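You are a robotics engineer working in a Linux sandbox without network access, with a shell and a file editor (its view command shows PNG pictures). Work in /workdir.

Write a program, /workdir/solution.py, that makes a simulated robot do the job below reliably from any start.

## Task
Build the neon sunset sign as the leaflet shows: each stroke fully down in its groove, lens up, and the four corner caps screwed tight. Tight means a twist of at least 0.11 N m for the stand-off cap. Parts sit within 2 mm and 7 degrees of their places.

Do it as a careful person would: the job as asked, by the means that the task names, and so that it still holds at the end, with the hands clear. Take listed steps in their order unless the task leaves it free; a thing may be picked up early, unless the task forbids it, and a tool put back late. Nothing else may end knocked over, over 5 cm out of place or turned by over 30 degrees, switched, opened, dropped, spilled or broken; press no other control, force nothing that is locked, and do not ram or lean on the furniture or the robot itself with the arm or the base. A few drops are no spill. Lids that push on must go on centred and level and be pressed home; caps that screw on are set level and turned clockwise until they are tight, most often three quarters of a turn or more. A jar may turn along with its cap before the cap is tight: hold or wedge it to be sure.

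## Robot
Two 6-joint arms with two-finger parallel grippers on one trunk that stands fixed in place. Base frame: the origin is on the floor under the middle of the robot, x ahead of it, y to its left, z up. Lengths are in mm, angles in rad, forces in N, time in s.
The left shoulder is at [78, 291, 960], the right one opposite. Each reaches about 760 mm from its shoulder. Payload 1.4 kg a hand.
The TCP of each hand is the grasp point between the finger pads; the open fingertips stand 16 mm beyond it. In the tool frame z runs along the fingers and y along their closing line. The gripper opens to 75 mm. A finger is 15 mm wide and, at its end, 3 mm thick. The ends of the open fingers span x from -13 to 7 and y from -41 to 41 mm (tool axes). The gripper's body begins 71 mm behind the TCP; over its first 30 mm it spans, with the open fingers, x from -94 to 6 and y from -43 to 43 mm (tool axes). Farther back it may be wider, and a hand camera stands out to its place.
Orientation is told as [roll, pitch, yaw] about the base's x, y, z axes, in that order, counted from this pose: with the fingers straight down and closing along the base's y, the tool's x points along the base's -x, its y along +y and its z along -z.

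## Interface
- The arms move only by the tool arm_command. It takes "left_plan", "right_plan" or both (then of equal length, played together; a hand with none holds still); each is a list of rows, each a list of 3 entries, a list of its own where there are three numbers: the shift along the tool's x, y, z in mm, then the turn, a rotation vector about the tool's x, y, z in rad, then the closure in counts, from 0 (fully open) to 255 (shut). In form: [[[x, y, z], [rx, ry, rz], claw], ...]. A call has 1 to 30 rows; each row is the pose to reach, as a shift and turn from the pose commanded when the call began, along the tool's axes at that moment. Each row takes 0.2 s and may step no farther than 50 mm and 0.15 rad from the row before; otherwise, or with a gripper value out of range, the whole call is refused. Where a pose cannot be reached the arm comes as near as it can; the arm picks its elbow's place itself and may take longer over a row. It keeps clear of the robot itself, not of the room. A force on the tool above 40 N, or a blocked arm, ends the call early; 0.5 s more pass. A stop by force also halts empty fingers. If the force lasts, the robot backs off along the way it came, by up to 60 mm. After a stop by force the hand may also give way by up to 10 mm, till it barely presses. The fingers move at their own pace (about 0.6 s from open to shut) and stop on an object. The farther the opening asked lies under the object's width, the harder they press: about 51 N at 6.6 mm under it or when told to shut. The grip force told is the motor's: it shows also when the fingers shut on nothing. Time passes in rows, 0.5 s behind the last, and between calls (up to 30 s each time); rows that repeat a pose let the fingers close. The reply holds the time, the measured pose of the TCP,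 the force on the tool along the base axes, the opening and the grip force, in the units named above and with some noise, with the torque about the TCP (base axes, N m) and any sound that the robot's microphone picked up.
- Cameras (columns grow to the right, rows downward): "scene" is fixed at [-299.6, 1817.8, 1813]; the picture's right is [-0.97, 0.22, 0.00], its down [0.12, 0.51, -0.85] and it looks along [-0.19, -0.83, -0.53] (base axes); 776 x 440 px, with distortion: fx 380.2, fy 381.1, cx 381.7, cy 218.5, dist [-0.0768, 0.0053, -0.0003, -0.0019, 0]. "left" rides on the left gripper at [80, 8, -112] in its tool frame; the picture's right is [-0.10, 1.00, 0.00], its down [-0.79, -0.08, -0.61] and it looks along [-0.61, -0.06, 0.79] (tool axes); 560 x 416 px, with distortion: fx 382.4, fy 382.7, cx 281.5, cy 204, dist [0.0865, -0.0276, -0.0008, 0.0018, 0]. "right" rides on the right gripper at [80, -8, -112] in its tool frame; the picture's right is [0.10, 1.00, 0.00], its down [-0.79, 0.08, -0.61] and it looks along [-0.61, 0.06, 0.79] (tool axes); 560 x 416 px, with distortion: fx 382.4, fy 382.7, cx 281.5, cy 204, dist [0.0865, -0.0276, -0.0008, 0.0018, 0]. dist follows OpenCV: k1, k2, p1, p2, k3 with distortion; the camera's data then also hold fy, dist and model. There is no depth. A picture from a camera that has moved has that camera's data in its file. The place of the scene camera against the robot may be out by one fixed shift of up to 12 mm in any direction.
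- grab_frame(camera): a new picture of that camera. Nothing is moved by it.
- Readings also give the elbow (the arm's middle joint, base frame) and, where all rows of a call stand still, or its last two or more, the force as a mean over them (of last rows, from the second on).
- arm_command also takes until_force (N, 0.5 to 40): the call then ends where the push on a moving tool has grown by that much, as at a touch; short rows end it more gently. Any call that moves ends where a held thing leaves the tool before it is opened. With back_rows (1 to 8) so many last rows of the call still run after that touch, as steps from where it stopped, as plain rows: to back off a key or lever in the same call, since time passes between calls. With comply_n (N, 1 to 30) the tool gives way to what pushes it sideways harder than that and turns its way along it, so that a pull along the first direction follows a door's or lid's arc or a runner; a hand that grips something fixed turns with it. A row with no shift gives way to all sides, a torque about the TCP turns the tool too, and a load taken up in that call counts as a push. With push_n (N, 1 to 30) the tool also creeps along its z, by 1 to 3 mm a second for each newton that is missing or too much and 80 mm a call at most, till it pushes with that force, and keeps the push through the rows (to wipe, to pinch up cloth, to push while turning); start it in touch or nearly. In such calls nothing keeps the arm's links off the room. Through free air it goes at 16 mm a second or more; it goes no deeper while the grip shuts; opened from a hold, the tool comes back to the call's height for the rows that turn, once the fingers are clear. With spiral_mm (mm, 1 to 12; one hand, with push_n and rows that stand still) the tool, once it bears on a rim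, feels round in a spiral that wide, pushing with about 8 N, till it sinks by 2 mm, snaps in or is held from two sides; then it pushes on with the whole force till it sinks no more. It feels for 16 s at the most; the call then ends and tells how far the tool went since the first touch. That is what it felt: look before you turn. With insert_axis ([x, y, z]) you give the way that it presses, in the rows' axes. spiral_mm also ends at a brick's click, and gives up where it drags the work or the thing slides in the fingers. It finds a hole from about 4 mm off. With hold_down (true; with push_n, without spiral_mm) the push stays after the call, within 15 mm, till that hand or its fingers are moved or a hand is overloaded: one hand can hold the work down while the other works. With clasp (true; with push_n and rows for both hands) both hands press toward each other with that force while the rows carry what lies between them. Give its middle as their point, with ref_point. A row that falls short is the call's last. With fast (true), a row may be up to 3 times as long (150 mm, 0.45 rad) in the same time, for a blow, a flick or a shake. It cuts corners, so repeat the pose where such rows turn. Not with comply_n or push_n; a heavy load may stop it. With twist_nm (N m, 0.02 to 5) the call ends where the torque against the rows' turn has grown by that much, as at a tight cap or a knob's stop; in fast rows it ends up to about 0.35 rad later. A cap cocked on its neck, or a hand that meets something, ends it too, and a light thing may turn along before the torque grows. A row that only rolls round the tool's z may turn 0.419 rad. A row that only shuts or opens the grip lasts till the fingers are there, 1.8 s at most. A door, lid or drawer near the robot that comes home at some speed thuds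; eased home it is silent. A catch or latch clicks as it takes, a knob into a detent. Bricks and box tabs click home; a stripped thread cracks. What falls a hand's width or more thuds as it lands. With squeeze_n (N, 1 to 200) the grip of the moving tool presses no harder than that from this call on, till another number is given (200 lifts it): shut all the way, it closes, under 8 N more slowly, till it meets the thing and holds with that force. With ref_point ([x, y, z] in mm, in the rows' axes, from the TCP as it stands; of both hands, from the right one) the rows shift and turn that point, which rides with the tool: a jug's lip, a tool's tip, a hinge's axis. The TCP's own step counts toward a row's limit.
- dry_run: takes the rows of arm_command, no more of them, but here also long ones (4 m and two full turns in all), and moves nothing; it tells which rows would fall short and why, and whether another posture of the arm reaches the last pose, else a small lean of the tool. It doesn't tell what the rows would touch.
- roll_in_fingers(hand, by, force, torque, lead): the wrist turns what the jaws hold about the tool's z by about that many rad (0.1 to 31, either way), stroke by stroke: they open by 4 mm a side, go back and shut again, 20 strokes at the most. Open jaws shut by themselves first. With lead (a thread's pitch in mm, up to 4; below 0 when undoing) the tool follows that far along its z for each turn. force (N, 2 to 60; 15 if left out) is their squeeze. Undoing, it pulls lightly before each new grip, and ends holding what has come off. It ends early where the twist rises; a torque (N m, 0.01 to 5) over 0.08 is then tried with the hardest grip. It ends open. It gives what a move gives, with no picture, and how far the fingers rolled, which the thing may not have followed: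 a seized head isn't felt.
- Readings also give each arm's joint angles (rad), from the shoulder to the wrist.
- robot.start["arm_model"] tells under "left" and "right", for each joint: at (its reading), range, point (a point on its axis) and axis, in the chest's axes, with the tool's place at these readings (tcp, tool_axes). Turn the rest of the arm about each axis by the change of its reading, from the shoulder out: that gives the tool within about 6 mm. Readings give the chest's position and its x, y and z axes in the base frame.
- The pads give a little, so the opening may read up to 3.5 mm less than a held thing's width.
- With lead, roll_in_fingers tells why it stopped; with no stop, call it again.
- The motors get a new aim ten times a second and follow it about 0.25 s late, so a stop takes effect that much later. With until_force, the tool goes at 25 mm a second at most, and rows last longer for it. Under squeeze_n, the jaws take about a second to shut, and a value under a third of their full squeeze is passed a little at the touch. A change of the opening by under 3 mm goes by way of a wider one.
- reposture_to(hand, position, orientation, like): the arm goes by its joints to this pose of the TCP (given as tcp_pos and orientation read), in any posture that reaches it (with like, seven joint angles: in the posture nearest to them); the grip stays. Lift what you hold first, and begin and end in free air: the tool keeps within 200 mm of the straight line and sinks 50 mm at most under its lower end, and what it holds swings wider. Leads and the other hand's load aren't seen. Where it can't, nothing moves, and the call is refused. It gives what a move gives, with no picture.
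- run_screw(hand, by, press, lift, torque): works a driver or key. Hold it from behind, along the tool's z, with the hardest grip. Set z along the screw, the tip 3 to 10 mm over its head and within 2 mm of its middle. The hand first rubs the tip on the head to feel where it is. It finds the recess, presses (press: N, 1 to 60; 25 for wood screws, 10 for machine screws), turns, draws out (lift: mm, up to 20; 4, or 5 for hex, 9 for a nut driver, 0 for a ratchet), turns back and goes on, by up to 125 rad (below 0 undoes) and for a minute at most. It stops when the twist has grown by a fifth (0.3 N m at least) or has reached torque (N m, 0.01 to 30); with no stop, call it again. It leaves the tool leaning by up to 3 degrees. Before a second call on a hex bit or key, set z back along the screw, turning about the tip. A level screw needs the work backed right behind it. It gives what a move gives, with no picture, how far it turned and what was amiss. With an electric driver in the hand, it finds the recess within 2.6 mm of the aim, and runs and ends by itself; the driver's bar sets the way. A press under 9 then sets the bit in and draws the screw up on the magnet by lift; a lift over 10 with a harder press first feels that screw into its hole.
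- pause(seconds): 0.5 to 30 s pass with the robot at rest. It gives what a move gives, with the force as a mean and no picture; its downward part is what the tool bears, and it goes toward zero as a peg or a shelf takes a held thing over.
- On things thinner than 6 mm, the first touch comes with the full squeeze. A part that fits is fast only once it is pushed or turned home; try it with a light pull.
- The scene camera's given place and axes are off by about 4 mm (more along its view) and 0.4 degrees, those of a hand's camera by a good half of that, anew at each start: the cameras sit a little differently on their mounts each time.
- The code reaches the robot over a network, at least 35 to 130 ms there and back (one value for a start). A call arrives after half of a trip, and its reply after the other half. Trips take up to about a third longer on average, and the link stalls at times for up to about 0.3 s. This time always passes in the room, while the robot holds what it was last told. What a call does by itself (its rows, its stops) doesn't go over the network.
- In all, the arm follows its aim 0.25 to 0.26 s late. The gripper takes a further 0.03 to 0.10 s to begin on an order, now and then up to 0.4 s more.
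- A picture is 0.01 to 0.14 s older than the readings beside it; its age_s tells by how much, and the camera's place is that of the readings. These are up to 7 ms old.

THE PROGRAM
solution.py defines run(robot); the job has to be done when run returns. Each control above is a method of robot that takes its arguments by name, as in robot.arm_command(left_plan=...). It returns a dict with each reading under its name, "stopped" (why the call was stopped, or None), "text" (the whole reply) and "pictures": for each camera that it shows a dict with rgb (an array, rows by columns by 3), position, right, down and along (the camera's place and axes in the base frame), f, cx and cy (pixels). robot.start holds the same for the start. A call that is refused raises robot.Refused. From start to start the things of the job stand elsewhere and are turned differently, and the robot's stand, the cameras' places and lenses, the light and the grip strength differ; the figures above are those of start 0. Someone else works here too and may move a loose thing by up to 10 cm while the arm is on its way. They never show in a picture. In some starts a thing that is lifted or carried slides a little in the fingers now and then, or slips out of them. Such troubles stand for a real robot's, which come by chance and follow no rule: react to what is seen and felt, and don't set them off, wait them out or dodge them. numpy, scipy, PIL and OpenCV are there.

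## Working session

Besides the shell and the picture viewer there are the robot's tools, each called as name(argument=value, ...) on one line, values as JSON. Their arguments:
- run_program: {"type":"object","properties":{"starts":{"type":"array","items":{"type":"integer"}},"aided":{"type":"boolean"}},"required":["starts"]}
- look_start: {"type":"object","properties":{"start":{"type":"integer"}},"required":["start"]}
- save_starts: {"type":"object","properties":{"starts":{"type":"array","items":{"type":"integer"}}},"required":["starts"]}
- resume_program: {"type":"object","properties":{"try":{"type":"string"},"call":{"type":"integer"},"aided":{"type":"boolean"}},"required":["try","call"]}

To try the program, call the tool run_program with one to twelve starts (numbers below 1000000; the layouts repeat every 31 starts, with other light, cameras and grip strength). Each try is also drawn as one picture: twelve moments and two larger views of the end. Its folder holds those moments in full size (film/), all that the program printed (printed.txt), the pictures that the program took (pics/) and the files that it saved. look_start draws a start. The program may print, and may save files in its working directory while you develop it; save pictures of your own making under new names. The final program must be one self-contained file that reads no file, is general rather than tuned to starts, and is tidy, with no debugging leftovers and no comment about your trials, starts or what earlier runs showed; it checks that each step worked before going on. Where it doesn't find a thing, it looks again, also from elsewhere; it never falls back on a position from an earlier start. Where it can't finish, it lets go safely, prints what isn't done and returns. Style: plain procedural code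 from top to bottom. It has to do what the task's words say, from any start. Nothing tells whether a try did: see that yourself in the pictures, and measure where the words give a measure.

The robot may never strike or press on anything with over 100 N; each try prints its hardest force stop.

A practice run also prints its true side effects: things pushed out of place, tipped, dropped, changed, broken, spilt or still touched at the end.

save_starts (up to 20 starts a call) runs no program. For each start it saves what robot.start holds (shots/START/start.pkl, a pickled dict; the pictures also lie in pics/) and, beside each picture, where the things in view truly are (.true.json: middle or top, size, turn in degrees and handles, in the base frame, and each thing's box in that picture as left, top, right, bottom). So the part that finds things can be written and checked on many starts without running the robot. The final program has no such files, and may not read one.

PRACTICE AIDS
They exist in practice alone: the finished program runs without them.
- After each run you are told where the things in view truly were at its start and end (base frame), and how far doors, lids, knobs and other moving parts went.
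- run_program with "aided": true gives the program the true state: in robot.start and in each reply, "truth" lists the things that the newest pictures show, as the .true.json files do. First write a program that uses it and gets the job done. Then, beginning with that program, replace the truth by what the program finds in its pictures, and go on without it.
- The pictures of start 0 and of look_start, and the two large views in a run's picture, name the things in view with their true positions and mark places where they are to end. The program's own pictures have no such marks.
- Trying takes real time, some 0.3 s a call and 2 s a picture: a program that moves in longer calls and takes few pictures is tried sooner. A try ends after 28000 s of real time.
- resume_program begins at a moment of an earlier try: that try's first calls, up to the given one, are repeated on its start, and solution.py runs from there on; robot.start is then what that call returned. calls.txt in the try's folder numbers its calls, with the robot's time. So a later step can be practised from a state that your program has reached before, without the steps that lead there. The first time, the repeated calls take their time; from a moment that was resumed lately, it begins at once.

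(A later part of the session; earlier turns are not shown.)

```bash
cd /workdir/dev; cat src/p5*.py
```

```text
# ---------------------------------------------------------------- the map of the table

MAP_ORIGIN, MAP_CELL, MAP_SHAPE = np.array([100.0, -800.0]), 2.0, (800, 450)
MAP_POINTS = np.dstack([*np.meshgrid(MAP_ORIGIN[0] + MAP_CELL * np.arange(MAP_SHAPE[1]),
                                     MAP_ORIGIN[1] + MAP_CELL * np.arange(MAP_SHAPE[0])),
                        np.full(MAP_SHAPE, TABLE_Z)])
LEAFLET_HEIGHT, LEAFLET_SLOPE, LEAFLET_DEPTH, CLUTTER_HEIGHT = 265.0, 2.0, 200.0, 45.0
# The plate that carries the arms, with room for a hand's camera to see past its edge.
PLATE = np.float32(np.where((MAP_POINTS[..., 0] < 188) & (np.abs(MAP_POINTS[..., 1]) < 440),
                            np.where(MAP_POINTS[..., 0] < 170, 890, 840), TABLE_Z))


def cells_of(points):
    return (points[..., :2] - MAP_ORIGIN) / MAP_CELL


def disc(radius):
    size = 2 * round(radius / MAP_CELL) + 1
    return cv2.getStructuringElement(cv2.MORPH_ELLIPSE, (size, size))


def board_footprint(board, margin=0.0):
    mask = np.zeros(MAP_SHAPE, np.uint8)
    corners = (BOARD_HALF + margin) * np.sign(STUDS)
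    fill_hull(mask, cells_of(apply(board, np.c_[corners, np.zeros(4)])))
    return mask


def map_table(views):
    """Finds the table's top and what stands on it for good: the leaflet and other clutter."""
    seen, wood, white = np.zeros((3,) + MAP_SHAPE, np.float32)
    for view in views:
        eye, pixels = view['camera'][:3, 3], project(view, MAP_POINTS)
        shown = at_pixels(view['free'], pixels) & (norm(MAP_POINTS[..., :2] - eye[:2]) < 2.2 * (eye[2] - TABLE_Z))
        shown &= (MAP_POINTS - eye) @ view['camera'][:3, 2] > 0
        seen += shown
        wood += shown & at_pixels(colour_mask(view, 'wood'), pixels)
        white += shown & at_pixels(colour_mask(view, 'white'), pixels)
    bare = cv2.morphologyEx(np.uint8(wood > 0), cv2.MORPH_OPEN, disc(12))
    table = np.zeros(MAP_SHAPE, np.uint8)
    fill_hull(table, np.argwhere(bare)[:, ::-1])
    hidden = np.uint8((seen > 0) & (wood == 0)) & (1 - board_footprint(WORLD['board'], 10))
    hidden = cv2.morphologyEx(cv2.morphologyEx(hidden, cv2.MORPH_CLOSE, disc(3)) & table, cv2.MORPH_OPEN, disc(18))
    heights = np.float32(CLUTTER_HEIGHT * hidden)
    count, labels = cv2.connectedComponents(hidden)
    for label in range(1, count):
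        patch = labels == label
        if white[patch].sum() > 0.3 * seen[patch].sum() and patch.any(1).sum() * MAP_CELL > 150:
            behind = MAP_CELL * (np.arange(MAP_SHAPE[1]) - patch.argmax(1)[:, None])
            page = patch.any(1)[:, None] & (behind >= 0) & (behind < LEAFLET_DEPTH)
            heights[page] = np.minimum(20 + LEAFLET_SLOPE * behind[page], LEAFLET_HEIGHT)
    WORLD['fixtures'] = np.maximum(PLATE, TABLE_Z + cv2.dilate(heights, disc(4)))
    WORLD['table'] = table
    WORLD['unseen'] = np.uint8(seen == 0) & table


def draw_thing(heights, kind, T):
    points = apply(T, MESHES[kind])
    corners, top = np.int32(np.rint(cells_of(points) * 16)), float(points[..., 2].max())
    for near, far in zip(corners, corners[1:]):
        cv2.fillConvexPoly(heights, cv2.convexHull(np.vstack([near, far])), top, shift=4)


def height_maps(without=()):
    """The heights of all that stands on the table: as they are, and widened for coarse checks."""
    board = WORLD['board']
    heights = np.maximum(WORLD['fixtures'], np.float32(BOARD_Z * board_footprint(board, 1)))
    for groove in WORLD['filled']:
        draw_thing(heights, GROOVES[groove][0], board @ seat_of(groove))
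    for stud, place in enumerate(STUDS):
        radius, top = (CAP_RADIUS, CAP_HEIGHT + 4) if stud in WORLD['capped'] else (3, STUD_HEIGHT)
        cell = np.rint(cells_of(apply(board, [*place, 0]))).astype(int)
        cv2.circle(heights, cell.tolist(), round(radius / MAP_CELL), BOARD_Z + top, -1)
    for thing in WORLD['things']:
        if not any(thing is other for other in without):
            draw_thing(heights, thing['kind'], thing['pose'])
    return heights, cv2.dilate(heights, disc(8))


def box_points(low, high, spacing):
    """Points on the surface of a box."""
    runs = [np.linspace(a, b, max(2, math.ceil((b - a) / spacing) + 1)) for a, b in zip(low, high)]
    grid = np.stack(np.meshgrid(*runs, indexing='ij'), -1).reshape(-1, 3)
    return grid[(np.isclose(grid, low) | np.isclose(grid, high)).any(1)]


def hand_points(hand, width):
    """Points on the hand at this opening: close together on the fingers' ends, sparse elsewhere."""
    def sections(levels, spacing):
        points = []
        for z in levels:
            front, back, thick = (np.interp(-z, -FINGER[:, 0], FINGER[:, k]) for k in (1, 2, 3))
            points += [(x, side * (width / 2 + y), z) for x in np.linspace(back, front, int((front - back) / spacing) + 2)
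                       for y in (0, thick + 1) for side in (1, -1)]
        return np.array(points)

    y = 8 * SIDE[hand]
    return sections((16, 12, 7, 1, -6), 5), np.vstack([
        sections((-25, -45, -65), 25), box_points((-94, -50, -105), (8, 50, -71), 25),
        box_points((-80, -36, -200), (-8, 36, -130), 36), box_points((75, y - 13, -134), (100, y + 13, -108), 13),
        [(30, y, -110), (55, y, -112)]])


def clearance(maps, poses, points):
    """How high the hand stays, at the least, over all that is under it at these poses."""
    gaps = []
    for heights, cloud, margin in zip(maps, points, (0, 4)):
        places = cloud @ np.swapaxes(poses[..., :3, :3], -1, -2) + poses[..., None, :3, 3]
        cells = np.rint(cells_of(places)).astype(int)
        under = heights[np.clip(cells[..., 1], 0, MAP_SHAPE[0] - 1), np.clip(cells[..., 0], 0, MAP_SHAPE[1] - 1)]
        gaps.append((places[..., 2] - under).min(-1) - margin)
    return np.minimum(*gaps)


# ---------------------------------------------------------------- getting about

CARRY_Z = 816.0


def within_reach(hand, T):
    """The pose T, drawn toward the shoulder and leant as far as is needed to reach it."""
    inward = unit((SHOULDER[hand] - T[:3, 3]) * [1, 1, 0])
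    for _ in range(20):
        if min(true_joints(hand, T)[2], readings_for(hand, T)[2]) > 0.43:
            break
        T = shifted(T, 6 * inward)
    joints = readings_for(hand, T)
    allowed = np.clip(joints, JOINT_LOW + 0.03, JOINT_HIGH - 0.03)
    return T if np.array_equal(joints, allowed) else true_pose(hand, allowed)


def aloft(hand, T, level=CARRY_Z):
    """The pose T with the fingertips raised to at least this level."""
    return within_reach(hand, raised(T, max(0.0, level - apply(T, TIP)[2])))


def drawn_in(hand, T, distance):
    outward = (T[:3, 3] - SHOULDER[hand]) * [1, 1, 0]
    return shifted(T, -unit(outward) * np.clip(norm(outward) - 330, 0, distance))


def travel(hand, goal, claw=None):
    """Goes up, over and down to the goal, round the leaflet if that is in the way."""
    maps, (fine, coarse), held = height_maps(), hand_points(hand, 40), ARM[hand]['held']
    if held:
        fine = np.vstack([fine, apply(held['grip'], MESHES[held['kind']][::2, ::5].reshape(-1, 3))])
    wide = cv2.dilate(maps[1], disc(18))
    start, end = aloft(hand, aim(hand)), aloft(hand, goal)
    if ARM[hand]['adrift']:
        drive(hand, [start])
        anchor(hand)
    ways = []
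    for back, lift in ((0, 0), (0, 30), (60, 0), (130, 10), (220, 30)):
        stops = [start] + [within_reach(hand, raised(drawn_in(hand, T, back), lift)) for T in (start, end)
                           if back or lift] + [end]
        path = np.array([start] + [T for A, B in zip(stops, stops[1:]) for T in swing(hand, A, B)])
        path = np.array([within_reach(hand, T) for T in path])
        poses = np.concatenate([path, (path[1:] + path[:-1]) / 2])
        risk = (np.clip(12 - clearance((wide, wide), poses, (fine, coarse)), 0, 30).sum()
                + 20 * np.clip(8 - clearance(maps, poses, (fine, coarse)), 0, 30).sum())
        ways.append((risk + 15 * len(ways), len(ways), list(path)))
        if min(ways)[0] < 15 * len(ways):
            break
    return drive(hand, min(ways)[2] + [blend(end, goal, 0.7), goal], claw)


def polar_pose(hand, heading, radius, z, tilt):
    """The tool leaning away from its shoulder; headings count outward, in degrees."""
    angle = math.radians(heading) * SIDE[hand]
    place = SHOULDER[hand][:2] + radius * np.array([math.cos(angle), math.sin(angle)])
    return tool_pose((*place, z), angle, math.radians(tilt))


def park(hand):
    rest = polar_pose(hand, 25, 190, 930, 5)
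    return norm((tool(hand) - rest)[:3, 3]) < 30 or travel(hand, rest)


def view_pose(hand, point, distance, roll=0, tilt=0, side=0, maps=None):
    """A pose from which the camera sees this point well, or None; angles are in degrees."""
    heading = math.atan2(point[1] - SHOULDER[hand][1], point[0] - SHOULDER[hand][0])
    for lean in np.radians(tilt + np.array([0, 10, -10, 20, -20, 30])):
        T = pose(turn=(0, 0, heading)) @ pose(turn=(0, -lean, 0)) @ pose(turn=(math.radians(side), 0, 0))
        T[:3, :3] = T[:3, :3] @ pose(turn=(0, 0, math.radians(roll)))[:3, :3] @ FINGERS_DOWN
        sight = T[:3, :3] @ [-math.sin(0.45), 0, math.cos(0.45)]
        T = shifted(T, np.array(point) - sight * distance - T[:3, :3] @ MOUNT[hand][:3, 3])
        if ease(hand, T) > 0.03 and clearance(maps or height_maps(), T, hand_points(hand, 40)) > 15:
            return T
    return None


# ---------------------------------------------------------------- grasps

TILTS = np.radians([-32, -24, -16, -8, 0, 8, 15, 22, 29, 35, 41, 46, 50])
GRIP_HEIGHT = 4.6
PICK_ROOM, RELEASE_ROOM = 11.0, 6.0
# Closing jaws turn a stroke that lies askew between them: degrees, added opening and cost.
SKEWS = [(0, 0, 0), (22, 10, 2.0), (-22, 10, 2.0), (42, 22, 4.0), (-42, 22, 4.0)]


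def hold_at(place, yaw, tilt):
    """The TCP's pose for holding a thing whose foot is at this place."""
    return tool_pose(np.add(place, (0, 0, GRIP_HEIGHT + 5.5 * abs(math.sin(tilt)))), yaw, tilt)


def grasp_table(kind):
    """All grasps of an upright thing: the TCP's poses in its frame, their places, widths and costs."""
    if kind == 'cap':
        holds = [((0, 0), yaw, 2 * CAP_RADIUS, 0) for yaw in np.radians(np.arange(0, 180, 15))]
    else:
        length = line_length(kind)
        distances = length / 2 + 6 * np.arange(-int((length / 2 - 7) / 6), int((length / 2 - 7) / 6) + 1)
        places, tangents = along_line(kind, distances)
        bends = norm(along_line(kind, distances + 6)[1] - along_line(kind, distances - 6)[1])
        off_middle = norm(places - MESHES[kind][:, 5, :2].mean(0))
        holds = [(place, math.atan2(tangent[1], tangent[0]), 8.0, off / 25 + bend)
                 for place, tangent, bend, off in zip(places, tangents, bends, off_middle - off_middle.min()) if bend < 0.38]
        if kind == 'ray':
            holds.append(((0, 0), math.pi / 2, length - 1, 1.0))
    grasps = [(hold_at((*place, 0), yaw + flip, tilt), (*place, 0), width, cost + ((tilt - 0.1) / 0.55) ** 2)
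              for place, yaw, width, cost in holds for flip in (0, math.pi) for tilt in TILTS]
    return dict(zip(('pose', 'place', 'width', 'cost'), map(np.array, zip(*grasps))))


def righting_table():
    """The end-to-end grasps of a fallen ray from which the wrist can turn it upright."""
    holds = [hold_at((0, 0, -2.4), side * math.pi / 2, math.radians(tilt))
             for side, tilt in ((1, -32), (1, -25), (-1, 46), (-1, 42))]
    return {'pose': np.array(holds), 'place': np.zeros((4, 3)), 'width': np.full(4, line_length('ray') - 1),
            'cost': np.array([0, 2.0, 1.0, 2.5])}


GRASPS = {**{kind: grasp_table(kind) for kind in KINDS}, 'fallen ray': righting_table()}


def reach_costs(hand, poses):
    """How awkward these poses are for an arm; inf where it can't reach them."""
    slack = ease(hand, poses)
    return np.where(slack > 0, 0.12 / (np.maximum(slack, 0) + 0.05), np.inf)


def pose_costs(hand, poses, openings, maps):
    """The costs of having the hand at these poses with these openings; inf where it can't be."""
    costs = reach_costs(hand, poses)
    for opening in np.unique(openings):
        chosen = np.isfinite(costs) & (openings == opening)
        if chosen.any():
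            fits = clearance(maps, poses[chosen], hand_points(hand, opening)) > 1
            roomy = clearance(maps, poses[chosen], hand_points(hand, opening + 6)) > 1
            costs[chosen] += np.where(fits, 0.6 * ~roomy, np.inf)
    return costs


def new_thing(kind, T, askew=False):
    """A loose thing; one that may not stand level is askew, and troubles mark grasps that failed."""
    return {'kind': kind, 'pose': T, 'askew': askew, 'moves': 0,
            'troubles': {hand: np.zeros(len(GRASPS[kind]['cost'])) for hand in HANDS}}


def blame(thing, hand, grasp):
    """Makes a grasp, and those like it, less likely to be chosen again."""
    axes = GRASPS[thing['kind']]['pose'][:, :3, :3]
    thing['troubles'][hand] += 1.5 * np.exp(-((axes - axes[grasp]) ** 2).sum((1, 2)) / 0.3)


def skewed(kind, grasp, degrees):
    return turned(GRASPS[kind]['pose'][grasp], (0, 0, math.radians(degrees)), GRASPS[kind]['place'][grasp])


def pick_costs(hand, thing, maps):
    """For each grasp the cost of picking a thing up with it, and the number of the skew it takes."""
    table, costs = GRASPS[thing['kind']], []
    for degrees, wider, extra in SKEWS:
        holds = np.array([skewed(thing['kind'], grasp, degrees) for grasp in range(len(table['pose']))])
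        costs.append(extra + table['cost'] + thing['troubles'][hand] + np.where((table['width'] > 8) & (degrees != 0), np.inf, 0)
                     + pose_costs(hand, thing['pose'] @ holds, table['width'] + PICK_ROOM + wider, maps))
        if np.isfinite(costs[0]).any():
            break
    return np.min(costs, 0), np.argmin(costs, 0)


# ---------------------------------------------------------------- ways into the grooves

# A stroke goes in tilted, one end first: the ends that may lead, each with the direction that dips.
LEAD_DIRECTIONS = {'sun': ((0, 240), (-1, 300), (0, 220), (-1, 320)), 'ray': ((0, 180), (-1, 0)),
                   'hull': ((0, 120), (-1, 52), (0, 145), (-1, 25)), 'mainsail': ((0, 120), (0, 100)),
                   'jib': ((0, 56), (-1, -35), (0, 85), (-1, -50)),
                   'long wave': ((0, 170), (-1, -10)), 'short wave': ((0, 170), (-1, -10)),
                   'gull': ((0, 143), (-1, 37), (0, 165), (-1, 15))}
LEAD_TILTS = [(math.radians(9), 0.0), (math.radians(5.5), 2.0), (math.radians(13), 0.3)]
# The lead first comes down on the rim: so far short of the groove's end, and so far beside it.
TOUCH_DOWN = (-3.0, 4.5)


def lead_of(kind, end, degrees):
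    """A stroke's end as a frame whose x points out of it, and in that frame the axis that it tilts about."""
    line = MESHES[kind][:, 5, :2]
    yaw = math.atan2(*(line[end] - line[-2 if end else 1])[::-1])
    slant = math.radians(degrees) - yaw
    return {'frame': flat_pose(*line[end], 0, yaw), 'axis': np.array([-math.sin(slant), math.cos(slant), 0]),
            'degrees': degrees,  #DBG
            }


LEADS = {kind: [lead_of(kind, *entry) for entry in entries] for kind, entries in LEAD_DIRECTIONS.items()}


def led_in(lead, place, tilt, yaw=0.0):
    """A stroke's pose, in its seat's frame, with its lead at a place counted from the groove's mouth."""
    return (lead['frame'] @ pose(np.add(place, (0, 0, GROOVE_DEPTH)), (0, 0, yaw)) @ pose(turn=tilt * lead['axis'])
            @ inverse(lead['frame']))


def seat_ways(groove):
    """The ways into a groove: the seat in the board's frame, the lead, its tilt and a cost."""
    kind, seat = GROOVES[groove][0], seat_of(groove)
    seats = [seat, seat @ pose(turn=(0, 0, math.pi))] if kind in REVERSIBLE else [seat]
    return [(seat, lead, tilt, cost) for seat in seats for lead in LEADS[kind] for tilt, cost in LEAD_TILTS]


def way_costs(hand, groove, holds, widths, maps):
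    """The costs of each way into a groove (rows) with each of these holds on the stroke (columns)."""
    costs = []
    for seat, lead, tilt, cost in seat_ways(groove):
        seat = WORLD['board'] @ seat
        level = pose_costs(hand, raised(seat, 2.5) @ holds, widths + RELEASE_ROOM, maps)
        tilted = pose_costs(hand, seat @ led_in(lead, (-3, 2, 0), tilt) @ holds, widths + 4, maps)
        lever = norm((holds @ [*TIP, 1])[:, :2] - lead['frame'][:2, 3])
        costs.append(cost + np.maximum(level, tilted) + lever / 40)
    return np.array(costs)


def groove_costs(hand, groove, maps):
    """For each grasp, the cost of setting a stroke into its groove with it."""
    table = GRASPS[GROOVES[groove][0]]
    return way_costs(hand, groove, table['pose'], table['width'], maps).min(0)


# ---------------------------------------------------------------- ways onto the studs

def stud_place(stud):
    return apply(WORLD['board'], [*STUDS[stud], 0])


def turning_way(hand, stud, maps):
    """The tool's tilt, middle heading and sweep with which a hand turns a stud's cap best; or None."""
    place = stud_place(stud)
    yaws = math.atan2(*(place - SHOULDER[hand])[1::-1]) + np.radians(np.arange(-120, 121, 4))
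    ways = []
    for tilt in TILTS[TILTS >= 0]:
        poses = np.array([hold_at(place + [0, 0, 3], yaw, tilt) for yaw in yaws])
        fine = (ease(hand, poses) > 0.04) & (clearance(maps, poses, hand_points(hand, 2 * CAP_RADIUS + 8)) > 1)
        edges = np.nonzero(np.diff(np.r_[0, fine, 0]))[0]
        for first, last in zip(yaws[edges[::2]], yaws[edges[1::2] - 1]):
            ways.append({'tilt': tilt, 'middle': (first + last) / 2, 'sweep': min(last - first, 2.6)})
    best = max(ways, key=lambda way: way['sweep'] - 0.4 * way['tilt'], default=None)
    return best if best and best['sweep'] > 0.3 else None


def heading_of(T):
    """The heading that a tool with a level closing line leans along."""
    return np.arctan2(-T[..., 0, 1], T[..., 1, 1])


def stud_costs(hand, stud, maps):
    """For each grasp, the cost of setting a cap onto a stud with it."""
    table, way = GRASPS['cap'], turning_way(hand, stud, maps)
    if way is None:
        return np.full(len(table['cost']), np.inf)
    caps = np.array([flat_pose(*stud_place(stud) + [0, 0, 5], way['middle'] - own) for own in heading_of(table['pose'])])
    return pose_costs(hand, caps @ table['pose'], table['width'] + RELEASE_ROOM, maps) + 3 / way['sweep']


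# ---------------------------------------------------------------- plans

def free_places(kind, maps, avoid=None):
    """Poses at which a thing can be set down on the open table, and how cramped each one is."""
    free = WORLD['table'] & (1 - WORLD['unseen']) & np.uint8(maps[0] <= TABLE_Z)
    room = MAP_CELL * cv2.distanceTransform(free if avoid is None else free & (1 - avoid), cv2.DIST_L2, 5)
    spots = MAP_POINTS[::12, ::12][room[::12, ::12] > 12]
    spots = spots[np.argsort(np.max([norm(spots - SHOULDER[hand]) for hand in HANDS], 0))][:260]
    yaws = [0] if kind == 'cap' else np.radians(np.arange(0, 360, 20))
    poses = np.array([flat_pose(*spot, yaw) for spot in spots for yaw in yaws]).reshape(-1, 4, 4)
    outline = MESHES[kind][0] if kind == 'cap' else MESHES[kind][:, [1, 9]].reshape(-1, 3)
    cells = np.rint(cells_of(outline @ np.swapaxes(poses[:, :3, :3], 1, 2) + poses[:, None, :3, 3])).astype(int)
    least = room[np.clip(cells[..., 1], 0, MAP_SHAPE[0] - 1), np.clip(cells[..., 0], 0, MAP_SHAPE[1] - 1)].min(1)
    return poses[least > 20], 25 / np.minimum(least[least > 20], 45)


def best_legs(kind, places, costs, maps=None):
    """For each place the cheapest of both hands' few best grasps there: costs, hands and grasps."""
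    table, legs = GRASPS[kind], []
    for hand in HANDS:
        for grasp in np.argsort(costs[hand])[:12]:
            if np.isfinite(costs[hand][grasp]):
                poses = places @ table['pose'][grasp]
                there = (reach_costs(hand, poses) if maps is None else
                         pose_costs(hand, poses, np.full(len(poses), table['width'][grasp] + PICK_ROOM), maps))
                legs.append((costs[hand][grasp] + there, hand, grasp))
    if not legs:
        return np.full(len(places), np.inf), None, None
    totals, hands, grasps = map(np.array, zip(*legs))
    return totals.min(0), hands[totals.argmin(0)], grasps[totals.argmin(0)]


def staging_plan(thing, first, second, avoid=None):
    """The best place on the table between a first and a second grasp, by their costs for each hand."""
    kind, maps = thing['kind'], height_maps(without=[thing])
    places, cramped = free_places(kind, maps, avoid)
    if not len(places):
        return None
    rough = cramped + sum(best_legs(kind, places, costs)[0] for costs in (first, second))
    chosen = np.argsort(rough)[:300]
    there, hands, grasps = best_legs(kind, places[chosen], first, maps)
    onward = best_legs(kind, places[chosen], second, maps)[0]
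    best = np.argmin(cramped[chosen] + there + onward)
    if not np.isfinite(there[best] + onward[best]):
        return None
    return {'cost': there[best] + onward[best], 'onward': onward[best], 'hand': str(hands[best]),
            'grasp': grasps[best], 'place': places[chosen[best]]}


def plan_for(things, finish):
    """The next move for one of these things: to its goal, or to a place from where it can get there."""
    kind, maps, plans, picks = things[0]['kind'], height_maps(), [], []
    for thing in things:
        picks.append({hand: pick_costs(hand, thing, maps) for hand in HANDS})
        for hand, (costs, skews) in picks[-1].items():
            total = costs + finish[hand] + (np.inf if thing['askew'] else 0)
            plans.append({'cost': total.min(), 'thing': thing, 'hand': hand, 'grasp': total.argmin(),
                          'skew': skews[total.argmin()]})
    best = min(plans, key=lambda plan: plan['cost'])
    onward = {hand: finish[hand] + GRASPS[kind]['cost'] for hand in HANDS}
    if best['cost'] < min(costs.min() for costs in onward.values()) + 3.5 + 3 * best['thing']['moves']:
        return best
    staged = []
    for thing, pick in zip(things, picks):
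        plan = staging_plan(thing, {hand: pick[hand][0] for hand in HANDS}, onward)
        if plan and plan['onward'] < best['cost'] - 2:
            staged.append(dict(plan, thing=thing, skew=pick[plan['hand']][1][plan['grasp']]))
    return min(staged, key=lambda plan: plan['cost'], default=best if np.isfinite(best['cost']) else None)
```

```bash
cd /workdir/dev; cat src/p6*.py src/p7_a*.py src/p7_b*.py
```

```text
# ---------------------------------------------------------------- the survey

# Heading, radius, height and tilt of the hand for views of the whole table.
SURVEY = [(30, 130, 945, 8), (-5, 130, 945, 8), (-50, 170, 945, 10), (-32, 300, 955, 10), (-28, 410, 945, 14),
          (-3, 380, 950, 12), (24, 370, 950, 12), (10, 250, 950, 6)]
# Distance, roll, tilt, sideways lean and the place looked at, for the calibration's views of the board.
BOARD_VIEWS = [(280, -85, 25, 0, 0, 40), (200, -45, 15, -15, -40, 60), (200, 0, 35, 0, 30, -40),
               (220, 20, -5, 0, -60, 70), (270, 45, 25, 15, 0, 0), (220, 90, 20, 0, 0, 60), (180, -15, 10, 0, -40, 90)]


def begin(robot):
    WORLD.clear()
    WORLD.update(robot=robot, board=flat_pose(-900, 0, BOARD_Z, 0), filled=set(), capped=set(), things=[],
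                 fixtures=PLATE)
    for hand in HANDS:
        ARM[hand] = {'errors': np.zeros(len(ERROR_SPREAD)), 'sights': [], 'claw': 0, 'adrift': False, 'held': None,
                     'wood': np.array([166.0, 138.0, 99.0])}
        if hand in robot.start['pictures']:
            learn_wood(hand, robot.start['pictures'][hand]['rgb'])
    take_readings(robot.start)
    for hand in HANDS:
        ARM[hand]['aim'] = ARM[hand]['read']


def refreshed(view):
    """The view with its camera's pose by the newest calibration."""
    view['camera'] = true_pose(view['hand'], view['joints']) @ true_mount(view['hand'])
    view['free'] = free_of_hand(view)
    return view


def board_known():
    return WORLD['board'][0, 3] > 0


def sight_board(view):
    """Looks for the board in a view, and adds what is seen of it to the calibration."""
    board = WORLD['board']
    if board_known():
        fit = search_board(refreshed(view), board[:2, 3], 60, yaw_of(board) + np.radians(np.arange(-15, 16, 3)))
    else:
        fit = search_board(refreshed(view), (500, 0), 270, np.radians(np.arange(0, 360, 4)))
    if fit and fit['hits'] > (80 if board_known() else 150):
        if not board_known():
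            WORLD['board'] = levelled(view['camera'] @ fit['relative'], BOARD_Z)
        record_board(view, fit)
        calibrate()
    log('board', view['hand'], fit and (fit['hits'], round(fit['share'], 2)), WORLD['board'][:2, 3])  #DBG


def levelled(T, level):
    return flat_pose(T[0, 3], T[1, 3], level, yaw_of(T))


def off_board(view):
    """A test for places on the table that the board doesn't hide in this view."""
    def test(place):
        seen = apply(inverse(WORLD['board']), on_level(view, project(view, place), BOARD_Z)[0])
        return (np.abs(seen[:2]) > BOARD_HALF).any()
    return test


def on_open_table(place):
    cell = np.rint(cells_of(place)).astype(int)
    return at_pixels(WORLD['table'], cell) and not at_pixels(WORLD['fixtures'] > TABLE_Z + 42, cell)


def sightings(views):
    """The loose things in these views; each as a list of its sightings, the best one first."""
    fits, groups = [], []
    for view in views:
        beside_board = off_board(view)
        for fit in find_things(view, KINDS, where=lambda place: on_open_table(place) and beside_board(place)):
            fits.append(dict(fit, view=view))
    for fit in sorted(fits, key=lambda fit: -fit['score']):
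        group = next((group for group in groups if norm((group[0]['pose'] - fit['pose'])[:2, 3]) < 22), None)
        if group is None and fit['score'] > 0.5:
            groups.append([fit])
        elif group and group[0]['kind'] == fit['kind']:
            group.append(fit)
    return groups


def survey():
    """Finds the board, calibrates both arms on it, and finds all that lies on the table."""
    views = []
    for hand in HANDS:
        park(hand)
    for hand in HANDS:
        for heading, radius, z, tilt in SURVEY:
            travel(hand, polar_pose(hand, heading, radius, z, tilt), SHUT)
            views.append(look(hand))
            if heading < -20:
                sight_board(views[-1])
        for distance, roll, tilt, side, x, y in BOARD_VIEWS if board_known() else []:
            s = SIDE[hand]
            T = view_pose(hand, WORLD['board'][:3, 3] + [x, y * s, 0], distance, roll * s, tilt, side * s)
            if T is not None and travel(hand, T):
                views.append(look(hand))
                sight_board(views[-1])
        park(hand)
    map_table([refreshed(view) for view in views])
    groups = sightings(views)
    marks = []
    for number, group in enumerate(groups):
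        for fit in group:
            if fit['score'] > 0.62 and fit['sight'] > 0.9:
                view, middle = fit['view'], apply(fit['pose'], [0, 0, CAP_HEIGHT if fit['kind'] == 'cap' else 8])
                marks.append({'hand': view['hand'], 'joints': view['joints'], 'thing': number,
                              'line': apply(inverse(view['camera']), middle), 'height': middle[2]})
    calibrate(marks)
    WORLD['things'] = [new_thing(group[0]['kind'], levelled(group[0]['pose'], TABLE_Z)) for group in groups]
    log('things', sorted((g[0]['kind'], g[0]['pose'][:2, 3].round().tolist(), round(float(g[0]['score']), 2), len(g)) for g in groups))  #DBG
    log('errors', *[ARM[h]['errors'] / ERROR_SPREAD for h in HANDS])  #DBG

# ---------------------------------------------------------------- looking again

def known(kind):
    return [thing for thing in WORLD['things'] if thing['kind'] == kind]


def forget(thing):
    WORLD['things'] = [other for other in WORLD['things'] if other is not thing]


def nearer_hand(point):
    return min(HANDS, key=lambda hand: norm(point - SHOULDER[hand]))


def visit(hand, T):
    """A view from this pose, with the other arm out of the way."""
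    park(OTHER[hand])
    travel(hand, T, SHUT)
    return look(hand)


def views_of(point, distance, first=None):
    """Views of a point, one after the other, from ever other sides."""
    first = first or nearer_hand(point)
    for hand, roll, tilt in ((first, 0, 0), (first, 60, 10), (OTHER[first], 0, 10), (first, -60, 10)):
        T = view_pose(hand, point, distance, roll * SIDE[hand], tilt)
        if T is not None:
            yield visit(hand, T)


def close_views(hand, T, degrees):
    """Close views of a thing at the pose T from about these directions in its frame, then from farther off."""
    maps, poses = height_maps(), []
    for off in np.radians([0, 25, -25, 50, -50]):
        for yaw in yaw_of(T) + np.radians(degrees) + off:
            for tilt in np.radians([15, 25, 33]):
                at = tool_pose(T[:3, 3] + [-12 * math.cos(yaw), -12 * math.sin(yaw), 62], yaw, tilt)
                if ease(hand, at) > 0.03 and clearance(maps, at, hand_points(hand, 50)) > 15:
                    poses.append((3 * abs(off) + norm(turn_of(inverse(tool(hand)) @ at)), yaw, at))
                    break
    while poses:
        _, yaw, at = min(poses, key=lambda entry: entry[0])
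        poses = [entry for entry in poses if abs(wrap(entry[1] - yaw)) > 0.6]
        park(OTHER[hand])
        travel(hand, at, claw_for(50))
        yield look(hand)
    yield from views_of(T[:3, 3], 220)


def loose_pixels(view):
    """The free pixels less those of the strokes and caps that are in place."""
    board, mask = WORLD['board'], view['free'].copy()
    for groove in WORLD['filled']:
        mask[silhouette(view, GROOVES[groove][0], board @ seat_of(groove), 3) > 0] = 0
    for stud in WORLD['capped']:
        mask[silhouette(view, 'cap', pose(stud_place(stud) + [0, 0, 2]), 5) > 0] = 0
    return mask


def without_grooves(view, mask):
    """A mask less the empty grooves, whose floors look like white strokes."""
    mask = mask.copy()
    for groove, (kind, *_) in enumerate(GROOVES):
        pixels = project(view, apply(WORLD['board'] @ seat_of(groove), MESHES[kind][:, [1, 9]] + [0, 0, 1]))
        if groove not in WORLD['filled'] and at_pixels(view['free'], pixels).any():
            cv2.polylines(mask, [np.int32(pixels[:, 0]), np.int32(pixels[:, 1])], False, 0, 3)
            cv2.fillPoly(mask, [np.int32(np.vstack([pixels[:, 0], pixels[::-1, 1]]))], 0)
    return mask


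def take_in(view, kind):
    """Notes a thing of this kind that the view shows and that isn't known yet; True if there is one."""
    mask, beside_board = loose_pixels(view), off_board(view)
    loose = dict(view, free=without_grooves(view, mask) if COLOUR_OF[kind] == 'white' else mask)
    kinds = [other for other, colour in COLOUR_OF.items() if colour == COLOUR_OF[kind]]
    wanted = kinds if COLOUR_OF[kind] == 'yellow' else [kind]
    fits = (find_things(loose, kinds, TABLE_Z, lambda place: on_open_table(place) and beside_board(place))
            + find_things(loose, kinds, BOARD_Z, lambda place: not beside_board(place)))
    log('  take_in', kind, [(f['kind'], f['pose'][:3, 3].round().tolist(), round(float(f['score']), 2)) for f in fits])  #DBG
    new = [fit for fit in fits if fit['kind'] in wanted and fit['score'] > 0.42
           and all(norm((fit['pose'] - thing['pose'])[:2, 3]) > 13 for other in wanted for thing in known(other))]
    if new:
        fit = max(new, key=lambda fit: fit['score'])
        on_board = fit['pose'][2, 3] > TABLE_Z + 15
        WORLD['things'].append(new_thing(fit['kind'], levelled(fit['pose'], BOARD_Z if on_board else TABLE_Z), on_board))
    return bool(new)


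def search(kind, near):
    """Looks for a missing thing, first near a place and then all over the table."""
    log('SEARCH', kind, near)  #DBG
    if any(take_in(view, kind) for view in views_of(near, 270)):
        return True
    locate_board()
    poses = [(hand, polar_pose(hand, *spot)) for hand in HANDS for spot in SURVEY]
    poses.sort(key=lambda entry: (entry[0] != nearer_hand(near), norm(entry[1][:2, 3] - near[:2]) // 150))
    return any(take_in(visit(hand, T), kind) for hand, T in poses)


def see_board(view, near, hidden=0):
    """Measures where the board lies as this hand sees it in this posture; False if it isn't seen."""
    board, about = WORLD['board'], pose((near[0], near[1], BOARD_Z))
    view = dict(view, free=view['free'] & (1 - hidden))
    fit = fit_board(view, inverse(view['camera']) @ board,
                    stiffness=stiffness_about(board, about, (3, 3, 1.0, 0.004, 0.004, 0.02)))
    if fit:  #DBG
        d = inverse(about) @ view['camera'] @ fit['relative'] @ inverse(board) @ about  #DBG
        log('  board', d[:3, 3], np.degrees(turn_of(d)), fit['hits'], fit['share'])  #DBG
    if not fit or fit['hits'] < 30 or fit['share'] < 0.52:
        return False
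    WORLD['board'] = view['camera'] @ fit['relative']
    return True


def locate_board(hand=None):
    """Finds the board anew, from views of the whole of it; False if it isn't found."""
    board = WORLD['board']
    for count, view in enumerate(views_of(board[:3, 3], 280, hand)):
        view = dict(view, free=view['free'] & (1 - held_pixels(view)))
        fit = search_board(view, board[:2, 3], 135, yaw_of(board) + np.radians(np.arange(-45, 46, 3)) * (1 + count // 2))
        T = fit and view['camera'] @ fit['relative']
        log('  locate', fit and (fit['hits'], round(float(fit['share']), 2), T[:3, 3].round(1).tolist(), round(math.degrees(yaw_of(T)), 1), round(lean_of(T), 1)), true_board())  #DBG
        if fit and fit['hits'] > 130 and abs(T[2, 3] - BOARD_Z) < 8 and lean_of(T) < 3:
            WORLD['board'] = levelled(T, BOARD_Z)
            return True
    return False


# ---------------------------------------------------------------- picking up and putting down

def holding(hand):
    held = ARM[hand]['held']
    return held is not None and -4.5 < ARM[hand]['width'] - GRASPS[held['kind']]['width'][held['grasp']] < 3


def held_pose(hand):
    return tool(hand) @ ARM[hand]['held']['grip']


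def held_pixels(view):
    held = ARM[view['hand']]['held']
    return silhouette(view, held['kind'], held_pose(view['hand']), 4) if held else 0


def refit(view, thing, reaches=(10, 7, 5, 3, 2)):
    """Corrects a thing's pose from close by; False if it isn't there as it was thought to be."""
    kind, T = thing['kind'], thing['pose']
    stiffness = np.diag(1 / np.square([30, 30, 1.5 if thing['askew'] else 0.7, 0.003, 0.003, 0.001 if kind == 'cap' else 1.0]))
    fit = fit_thing(view, kind, T, stiffness, reaches)
    if fit:  #DBG
        log('  refit', kind, (fit['pose'] - T)[:3, 3], math.degrees(wrap(yaw_of(fit['pose']) - yaw_of(T))), fit['hits'], fit['share'], fit['miss'])  #DBG
    if not fit or fit['share'] < 0.35:
        return False
    if kind == 'ray' and fit['miss'] > 0.6:
        fallen = fallen_fit(view, fit['pose'], stiffness)
        if fallen and fallen['miss'] < fit['miss'] - 0.2:
            return False
    thing['pose'] = fit['pose']
    return True


def see_grip(view, spread=(2, 2, 0.03, 0.001, 0.001, 0.05)):
    """Measures how the held thing lies in the fingers."""
    held, at = ARM[view['hand']]['held'], true_pose(view['hand'], view['joints'])
    fit = fit_thing(view, held['kind'], at @ held['grip'], np.diag(1 / np.square(spread)), (7, 5, 3, 2, 2))
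    if fit:  #DBG
        d = inverse(at @ held['grip']) @ fit['pose']  #DBG
        log('  grip', d[:3, 3], np.degrees(turn_of(d)), fit['hits'], fit['share'])  #DBG
    if fit and fit['share'] > 0.3:
        held['grip'] = inverse(at) @ fit['pose']
    held['view'] = view


def let_go(hand, room):
    unload(hand)
    set_grip(hand, ARM[hand]['width'] + room)
    ARM[hand]['held'] = None
    rise(hand, 38)


def find_dropped(hand):
    """Looks for the thing that this hand has lost."""
    kind, below = ARM[hand]['held']['kind'], apply(tool(hand), TIP) * [1, 1, 0] + [0, 0, TABLE_Z + 15]
    log('DROPPED', kind, below, ARM[hand]['width'])  #DBG
    ARM[hand]['held'] = None
    set_grip(hand, ARM[hand]['width'] + PICK_ROOM)
    rise(hand, 30)
    search(kind, below)


def pick(plan):
    """Takes a thing as planned; False, with what is known brought up to date, where that fails."""
    hand, thing, grasp = plan['hand'], plan['thing'], plan['grasp']
    kind, (degrees, wider, _) = thing['kind'], SKEWS[plan['skew']]
    table, hold = GRASPS[kind], skewed(kind, grasp, degrees)
    opening = table['width'][grasp] + PICK_ROOM + wider
    park(OTHER[hand])
    travel(hand, within_reach(hand, raised(thing['pose'] @ hold, 40)), claw_for(opening))
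    for height, reaches, allowed in ((40, (10, 7, 5, 3, 2), 12), (15, (6, 4, 3, 2), 5)):
        if height < 40:
            settle(hand, raised(thing['pose'] @ hold, height), 3, 5, 0.03, 2)
        view, expected = look(hand), thing['pose']
        if not refit(view, thing, reaches):
            forget(thing)
            if not take_in(view, kind):
                search(kind, expected[:3, 3])
            return False
        if norm((thing['pose'] - expected)[:3, 3]) > allowed or abs(wrap(yaw_of(thing['pose']) - yaw_of(expected))) > 0.25:
            return False
    goal = thing['pose'] @ hold
    if settle(hand, goal, 2.2, 1.2, 0.025) or norm(miss_of(hand, goal)[0] * [1, 1, 1.6]) < 4.5:
        set_grip(hand, 0, squeeze_n=200)
    ARM[hand]['held'] = dict(thing, grasp=grasp, grip=inverse(tool(hand)) @ goal @ inverse(table['pose'][grasp]))
    log('closed', ARM[hand]['width'], WORLD['reply'][hand + '_grasp_force'], 'level', thing['pose'][2, 3], 'miss', miss_of(hand, goal)[0])  #DBG
    if not holding(hand):
        blame(thing, hand, grasp)
        let_go(hand, max(4, opening - ARM[hand]['width']))
        return False
    forget(thing)
    see_grip(look(hand), (3 + wider / 4, 3 + wider / 4, 0.03, 0.001, 0.001, 0.08))
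    return True


def carry(hand, T):
    """Brings the held thing to the pose T; False, after a search for it, if it is lost on the way."""
    park(OTHER[hand])
    for _ in range(2):
        if travel(hand, within_reach(hand, T @ inverse(ARM[hand]['held']['grip']))) or not holding(hand):
            break
    if not holding(hand):
        find_dropped(hand)
    return holding(hand)


def put_down(hand, place):
    """Sets the held thing down on the table."""
    held = ARM[hand]['held']
    if not carry(hand, raised(place, 9)):
        return
    see_grip(look(hand))
    goal, lag = place @ inverse(held['grip']), lag_of(hand)
    drive(hand, [pushing(hand, raised(goal, height), apply(goal, TIP), (0, 0, -force), lag)
                 for height, force in ((5, 0), (2, 0), (-1, 0.5), (-3, 1.2), (-3, 1.2))])
    log('DOWN', held['kind'], (held_pose(hand) - place)[:3, 3])  #DBG
    thing = dict(new_thing(held['kind'], levelled(held_pose(hand), TABLE_Z)), moves=held['moves'] + 1, troubles=held['troubles'])
    let_go(hand, PICK_ROOM)
    WORLD['things'].append(thing)


def any_grasp(kind):
    return {hand: GRASPS[kind]['cost'] for hand in HANDS}


def set_aside(hand, onward=None):
    """Puts the held thing on a free place, from where it can be taken by a grasp of low onward cost."""
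    held = ARM[hand]['held']
    grasps = np.arange(len(GRASPS[held['kind']]['cost']))
    first = {other: np.where((grasps == held['grasp']) & (other == hand), 0, np.inf) for other in HANDS}
    plan = staging_plan(held, first, onward or any_grasp(held['kind'])) or staging_plan(held, first, first)
    put_down(hand, plan['place'] if plan else held['pose'])


def move_away(thing, avoid):
    """Takes a thing to a place outside of an area of the map; False if no way to do that is seen."""
    maps = height_maps()
    picks = {hand: pick_costs(hand, thing, maps) for hand in HANDS}
    plan = staging_plan(thing, {hand: picks[hand][0] for hand in HANDS}, any_grasp(thing['kind']), avoid)
    log('AWAY', thing['kind'], thing['pose'][:2, 3], plan and plan['place'][:2, 3])  #DBG
    if plan and pick(dict(plan, thing=thing, skew=picks[plan['hand']][1][plan['grasp']])):
        put_down(plan['hand'], plan['place'])
    return plan is not None


def can_pick(thing, maps):
    return any(np.isfinite(pick_costs(hand, thing, maps)[0]).any() for hand in HANDS)


def stand_up(thing):
    """Takes a fallen ray by its ends and sets it on its foot; False if it can't be taken."""
    flip, for_flip = flat_pose(0, 0, 0, math.pi), 0.0
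    stiffness = np.diag(1 / np.square([30, 30, 1.0, 0.003, 0.003, 1.0]))
    for _, view in zip(range(3), close_views(nearer_hand(thing['pose'][:3, 3]), thing['pose'], (0, 180))):
        upright = fit_thing(view, 'ray', thing['pose'], stiffness, (10, 7, 5, 3, 2))
        fits = [fit_thing(view, 'fallen ray', thing['pose'] @ T, stiffness, (10, 7, 5, 3, 2)) for T in (np.eye(4), flip)]
        log('  fallen', upright and upright['miss'], [fit and fit['miss'] for fit in fits], true_near(thing['pose'][:3, 3]))  #DBG
        if not all(fits) or min(fit['miss'] for fit in fits) > min(0.85, upright['miss'] if upright else 1):
            forget(thing)
            return take_in(view, 'ray') or search('ray', thing['pose'][:3, 3])
        thing['pose'], for_flip = fits[0]['pose'], for_flip + fits[0]['miss'] - fits[1]['miss']
        if abs(for_flip) > 0.25:
            break
    thing['pose'] = thing['pose'] @ (flip if for_flip > 0 else np.eye(4))
    maps = height_maps()
    costs = {hand: pick_costs(hand, thing, maps)[0] for hand in HANDS}
    hand = min(HANDS, key=lambda hand: costs[hand].min())
    log('STAND UP', hand, costs[hand])  #DBG
    if not np.isfinite(costs[hand].min()):
        return False
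    if pick({'hand': hand, 'thing': thing, 'grasp': costs[hand].argmin(), 'skew': 0}):
        table, now = GRASPS['ray'], inverse(ARM[hand]['held']['grip'] @ FALL)
        grasp = np.argmin(((table['pose'] - now)[:, :3, :3] ** 2).sum((1, 2)))
        ARM[hand]['held'] = dict(new_thing('ray', levelled(thing['pose'], TABLE_Z)), grasp=grasp, grip=inverse(table['pose'][grasp]))
        rise(hand, 40)
        set_aside(hand)
    return True


# ---------------------------------------------------------------- raking in what lies too far off

RAKE_STROKE = 75.0
# The jib's corner, with x along its long side and its foot turned back toward y.
HOOK = flat_pose(*-LINE_MIDDLES['jib'], 0, math.atan2(*-LINES['jib'][0][::-1]))


def raking_ways(hand, thing, maps):
    """For each grasp of the jib the cost of hooking it behind a thing, and the jib's pose for that."""
    table, line = GRASPS['jib'], apply(thing['pose'], MESHES[thing['kind']].mean(1)) * [1, 1, 0]
    middle, points = line.mean(0), line[3:-3:2] if len(line) > 8 else line[:1]
    outward = math.atan2(*(middle - SHOULDER[hand])[1::-1])
    entries = [(flat_pose(*point[:2], TABLE_Z + 3, outward + turn) @ pose((0.67 * aside + short, -aside, 0)) @ inverse(HOOK),
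                norm(point - middle) / 25 + aside / 30 + short / 30 + abs(turn))
               for point in points for turn in np.radians([-30, -20, -10, 0, 10, 20, 30])
               for aside in (14, 18, 22, 26, 30) for short in (14, 20, 26, 32)]
    poses, penalties = map(np.array, zip(*entries))
    outline = stroke_mesh('jib', np.array([[8.0, 0], [4, 0], [0, 0], [-4, 0], [-8, 0]])).reshape(-1, 3)
    free = clearance(maps[:1] * 2, poses, (outline, outline + [0, 0, 4])) > 1
    poses, penalties = poses[free], penalties[free]
    costs, places = np.full(len(table['cost']), np.inf), np.zeros(table['pose'].shape)
    holds = inverse(HOOK) @ table['pose']
    for grasp in np.nonzero((holds[:, 0, 3] < -45) & (holds[:, 0, 2] > 0.5) & free.any())[0]:
        total = penalties + pose_costs(hand, poses @ table['pose'][grasp], np.full(len(poses), 12), maps)
        costs[grasp], places[grasp] = total.min(), poses[total.argmin()]
    return costs, places


def rake(thing):
    """Draws a thing nearer, with the loose jib for a hook; False where that can't be done."""
    def finish(hand, _):
        return raking_ways(hand, thing, height_maps(without=known('jib')))[0] - 3

    if thing['kind'] == 'jib' or not known('jib') or not any(np.isfinite(finish(hand, None)).any() for hand in HANDS):
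        return False
    hand = fetch('jib', finish)
    if hand is None:
        return False
    held, seen = ARM[hand]['held'], thing['pose']
    place = raking_ways(hand, thing, height_maps())[1][held['grasp']]
    log('RAKE', thing['kind'], seen[:2, 3], place[:3, 3])  #DBG
    pull = RAKE_STROKE * unit((SHOULDER[hand] - seen[:3, 3]) * [1, 1, 0])
    if carry(hand, raised(place, 24)):
        view = look(hand)
        see_grip(view)
        refit(dict(view, free=view['free'] & (1 - held_pixels(view))), thing)
        goal = shifted(place, (thing['pose'] - seen)[:3, 3]) @ inverse(held['grip'])
        settle(hand, within_reach(hand, goal), 3, 2.5, 0.03, 3)
        look(hand)  #DBG
        lag = lag_of(hand)
        drive(hand, [pushing(hand, shifted(goal, share * pull), goal[:3, 3], np.zeros(3), lag)
                     for share in np.linspace(0.1, 1, 10)])
        look(hand)  #DBG
        drive(hand, [shifted(aim(hand), -0.08 * pull)])
        rise(hand, 35)
        thing['pose'] = shifted(thing['pose'], 0.8 * pull)
        set_aside(hand)
        forget(thing)
        search(thing['kind'], thing['pose'][:3, 3])
    return True
```

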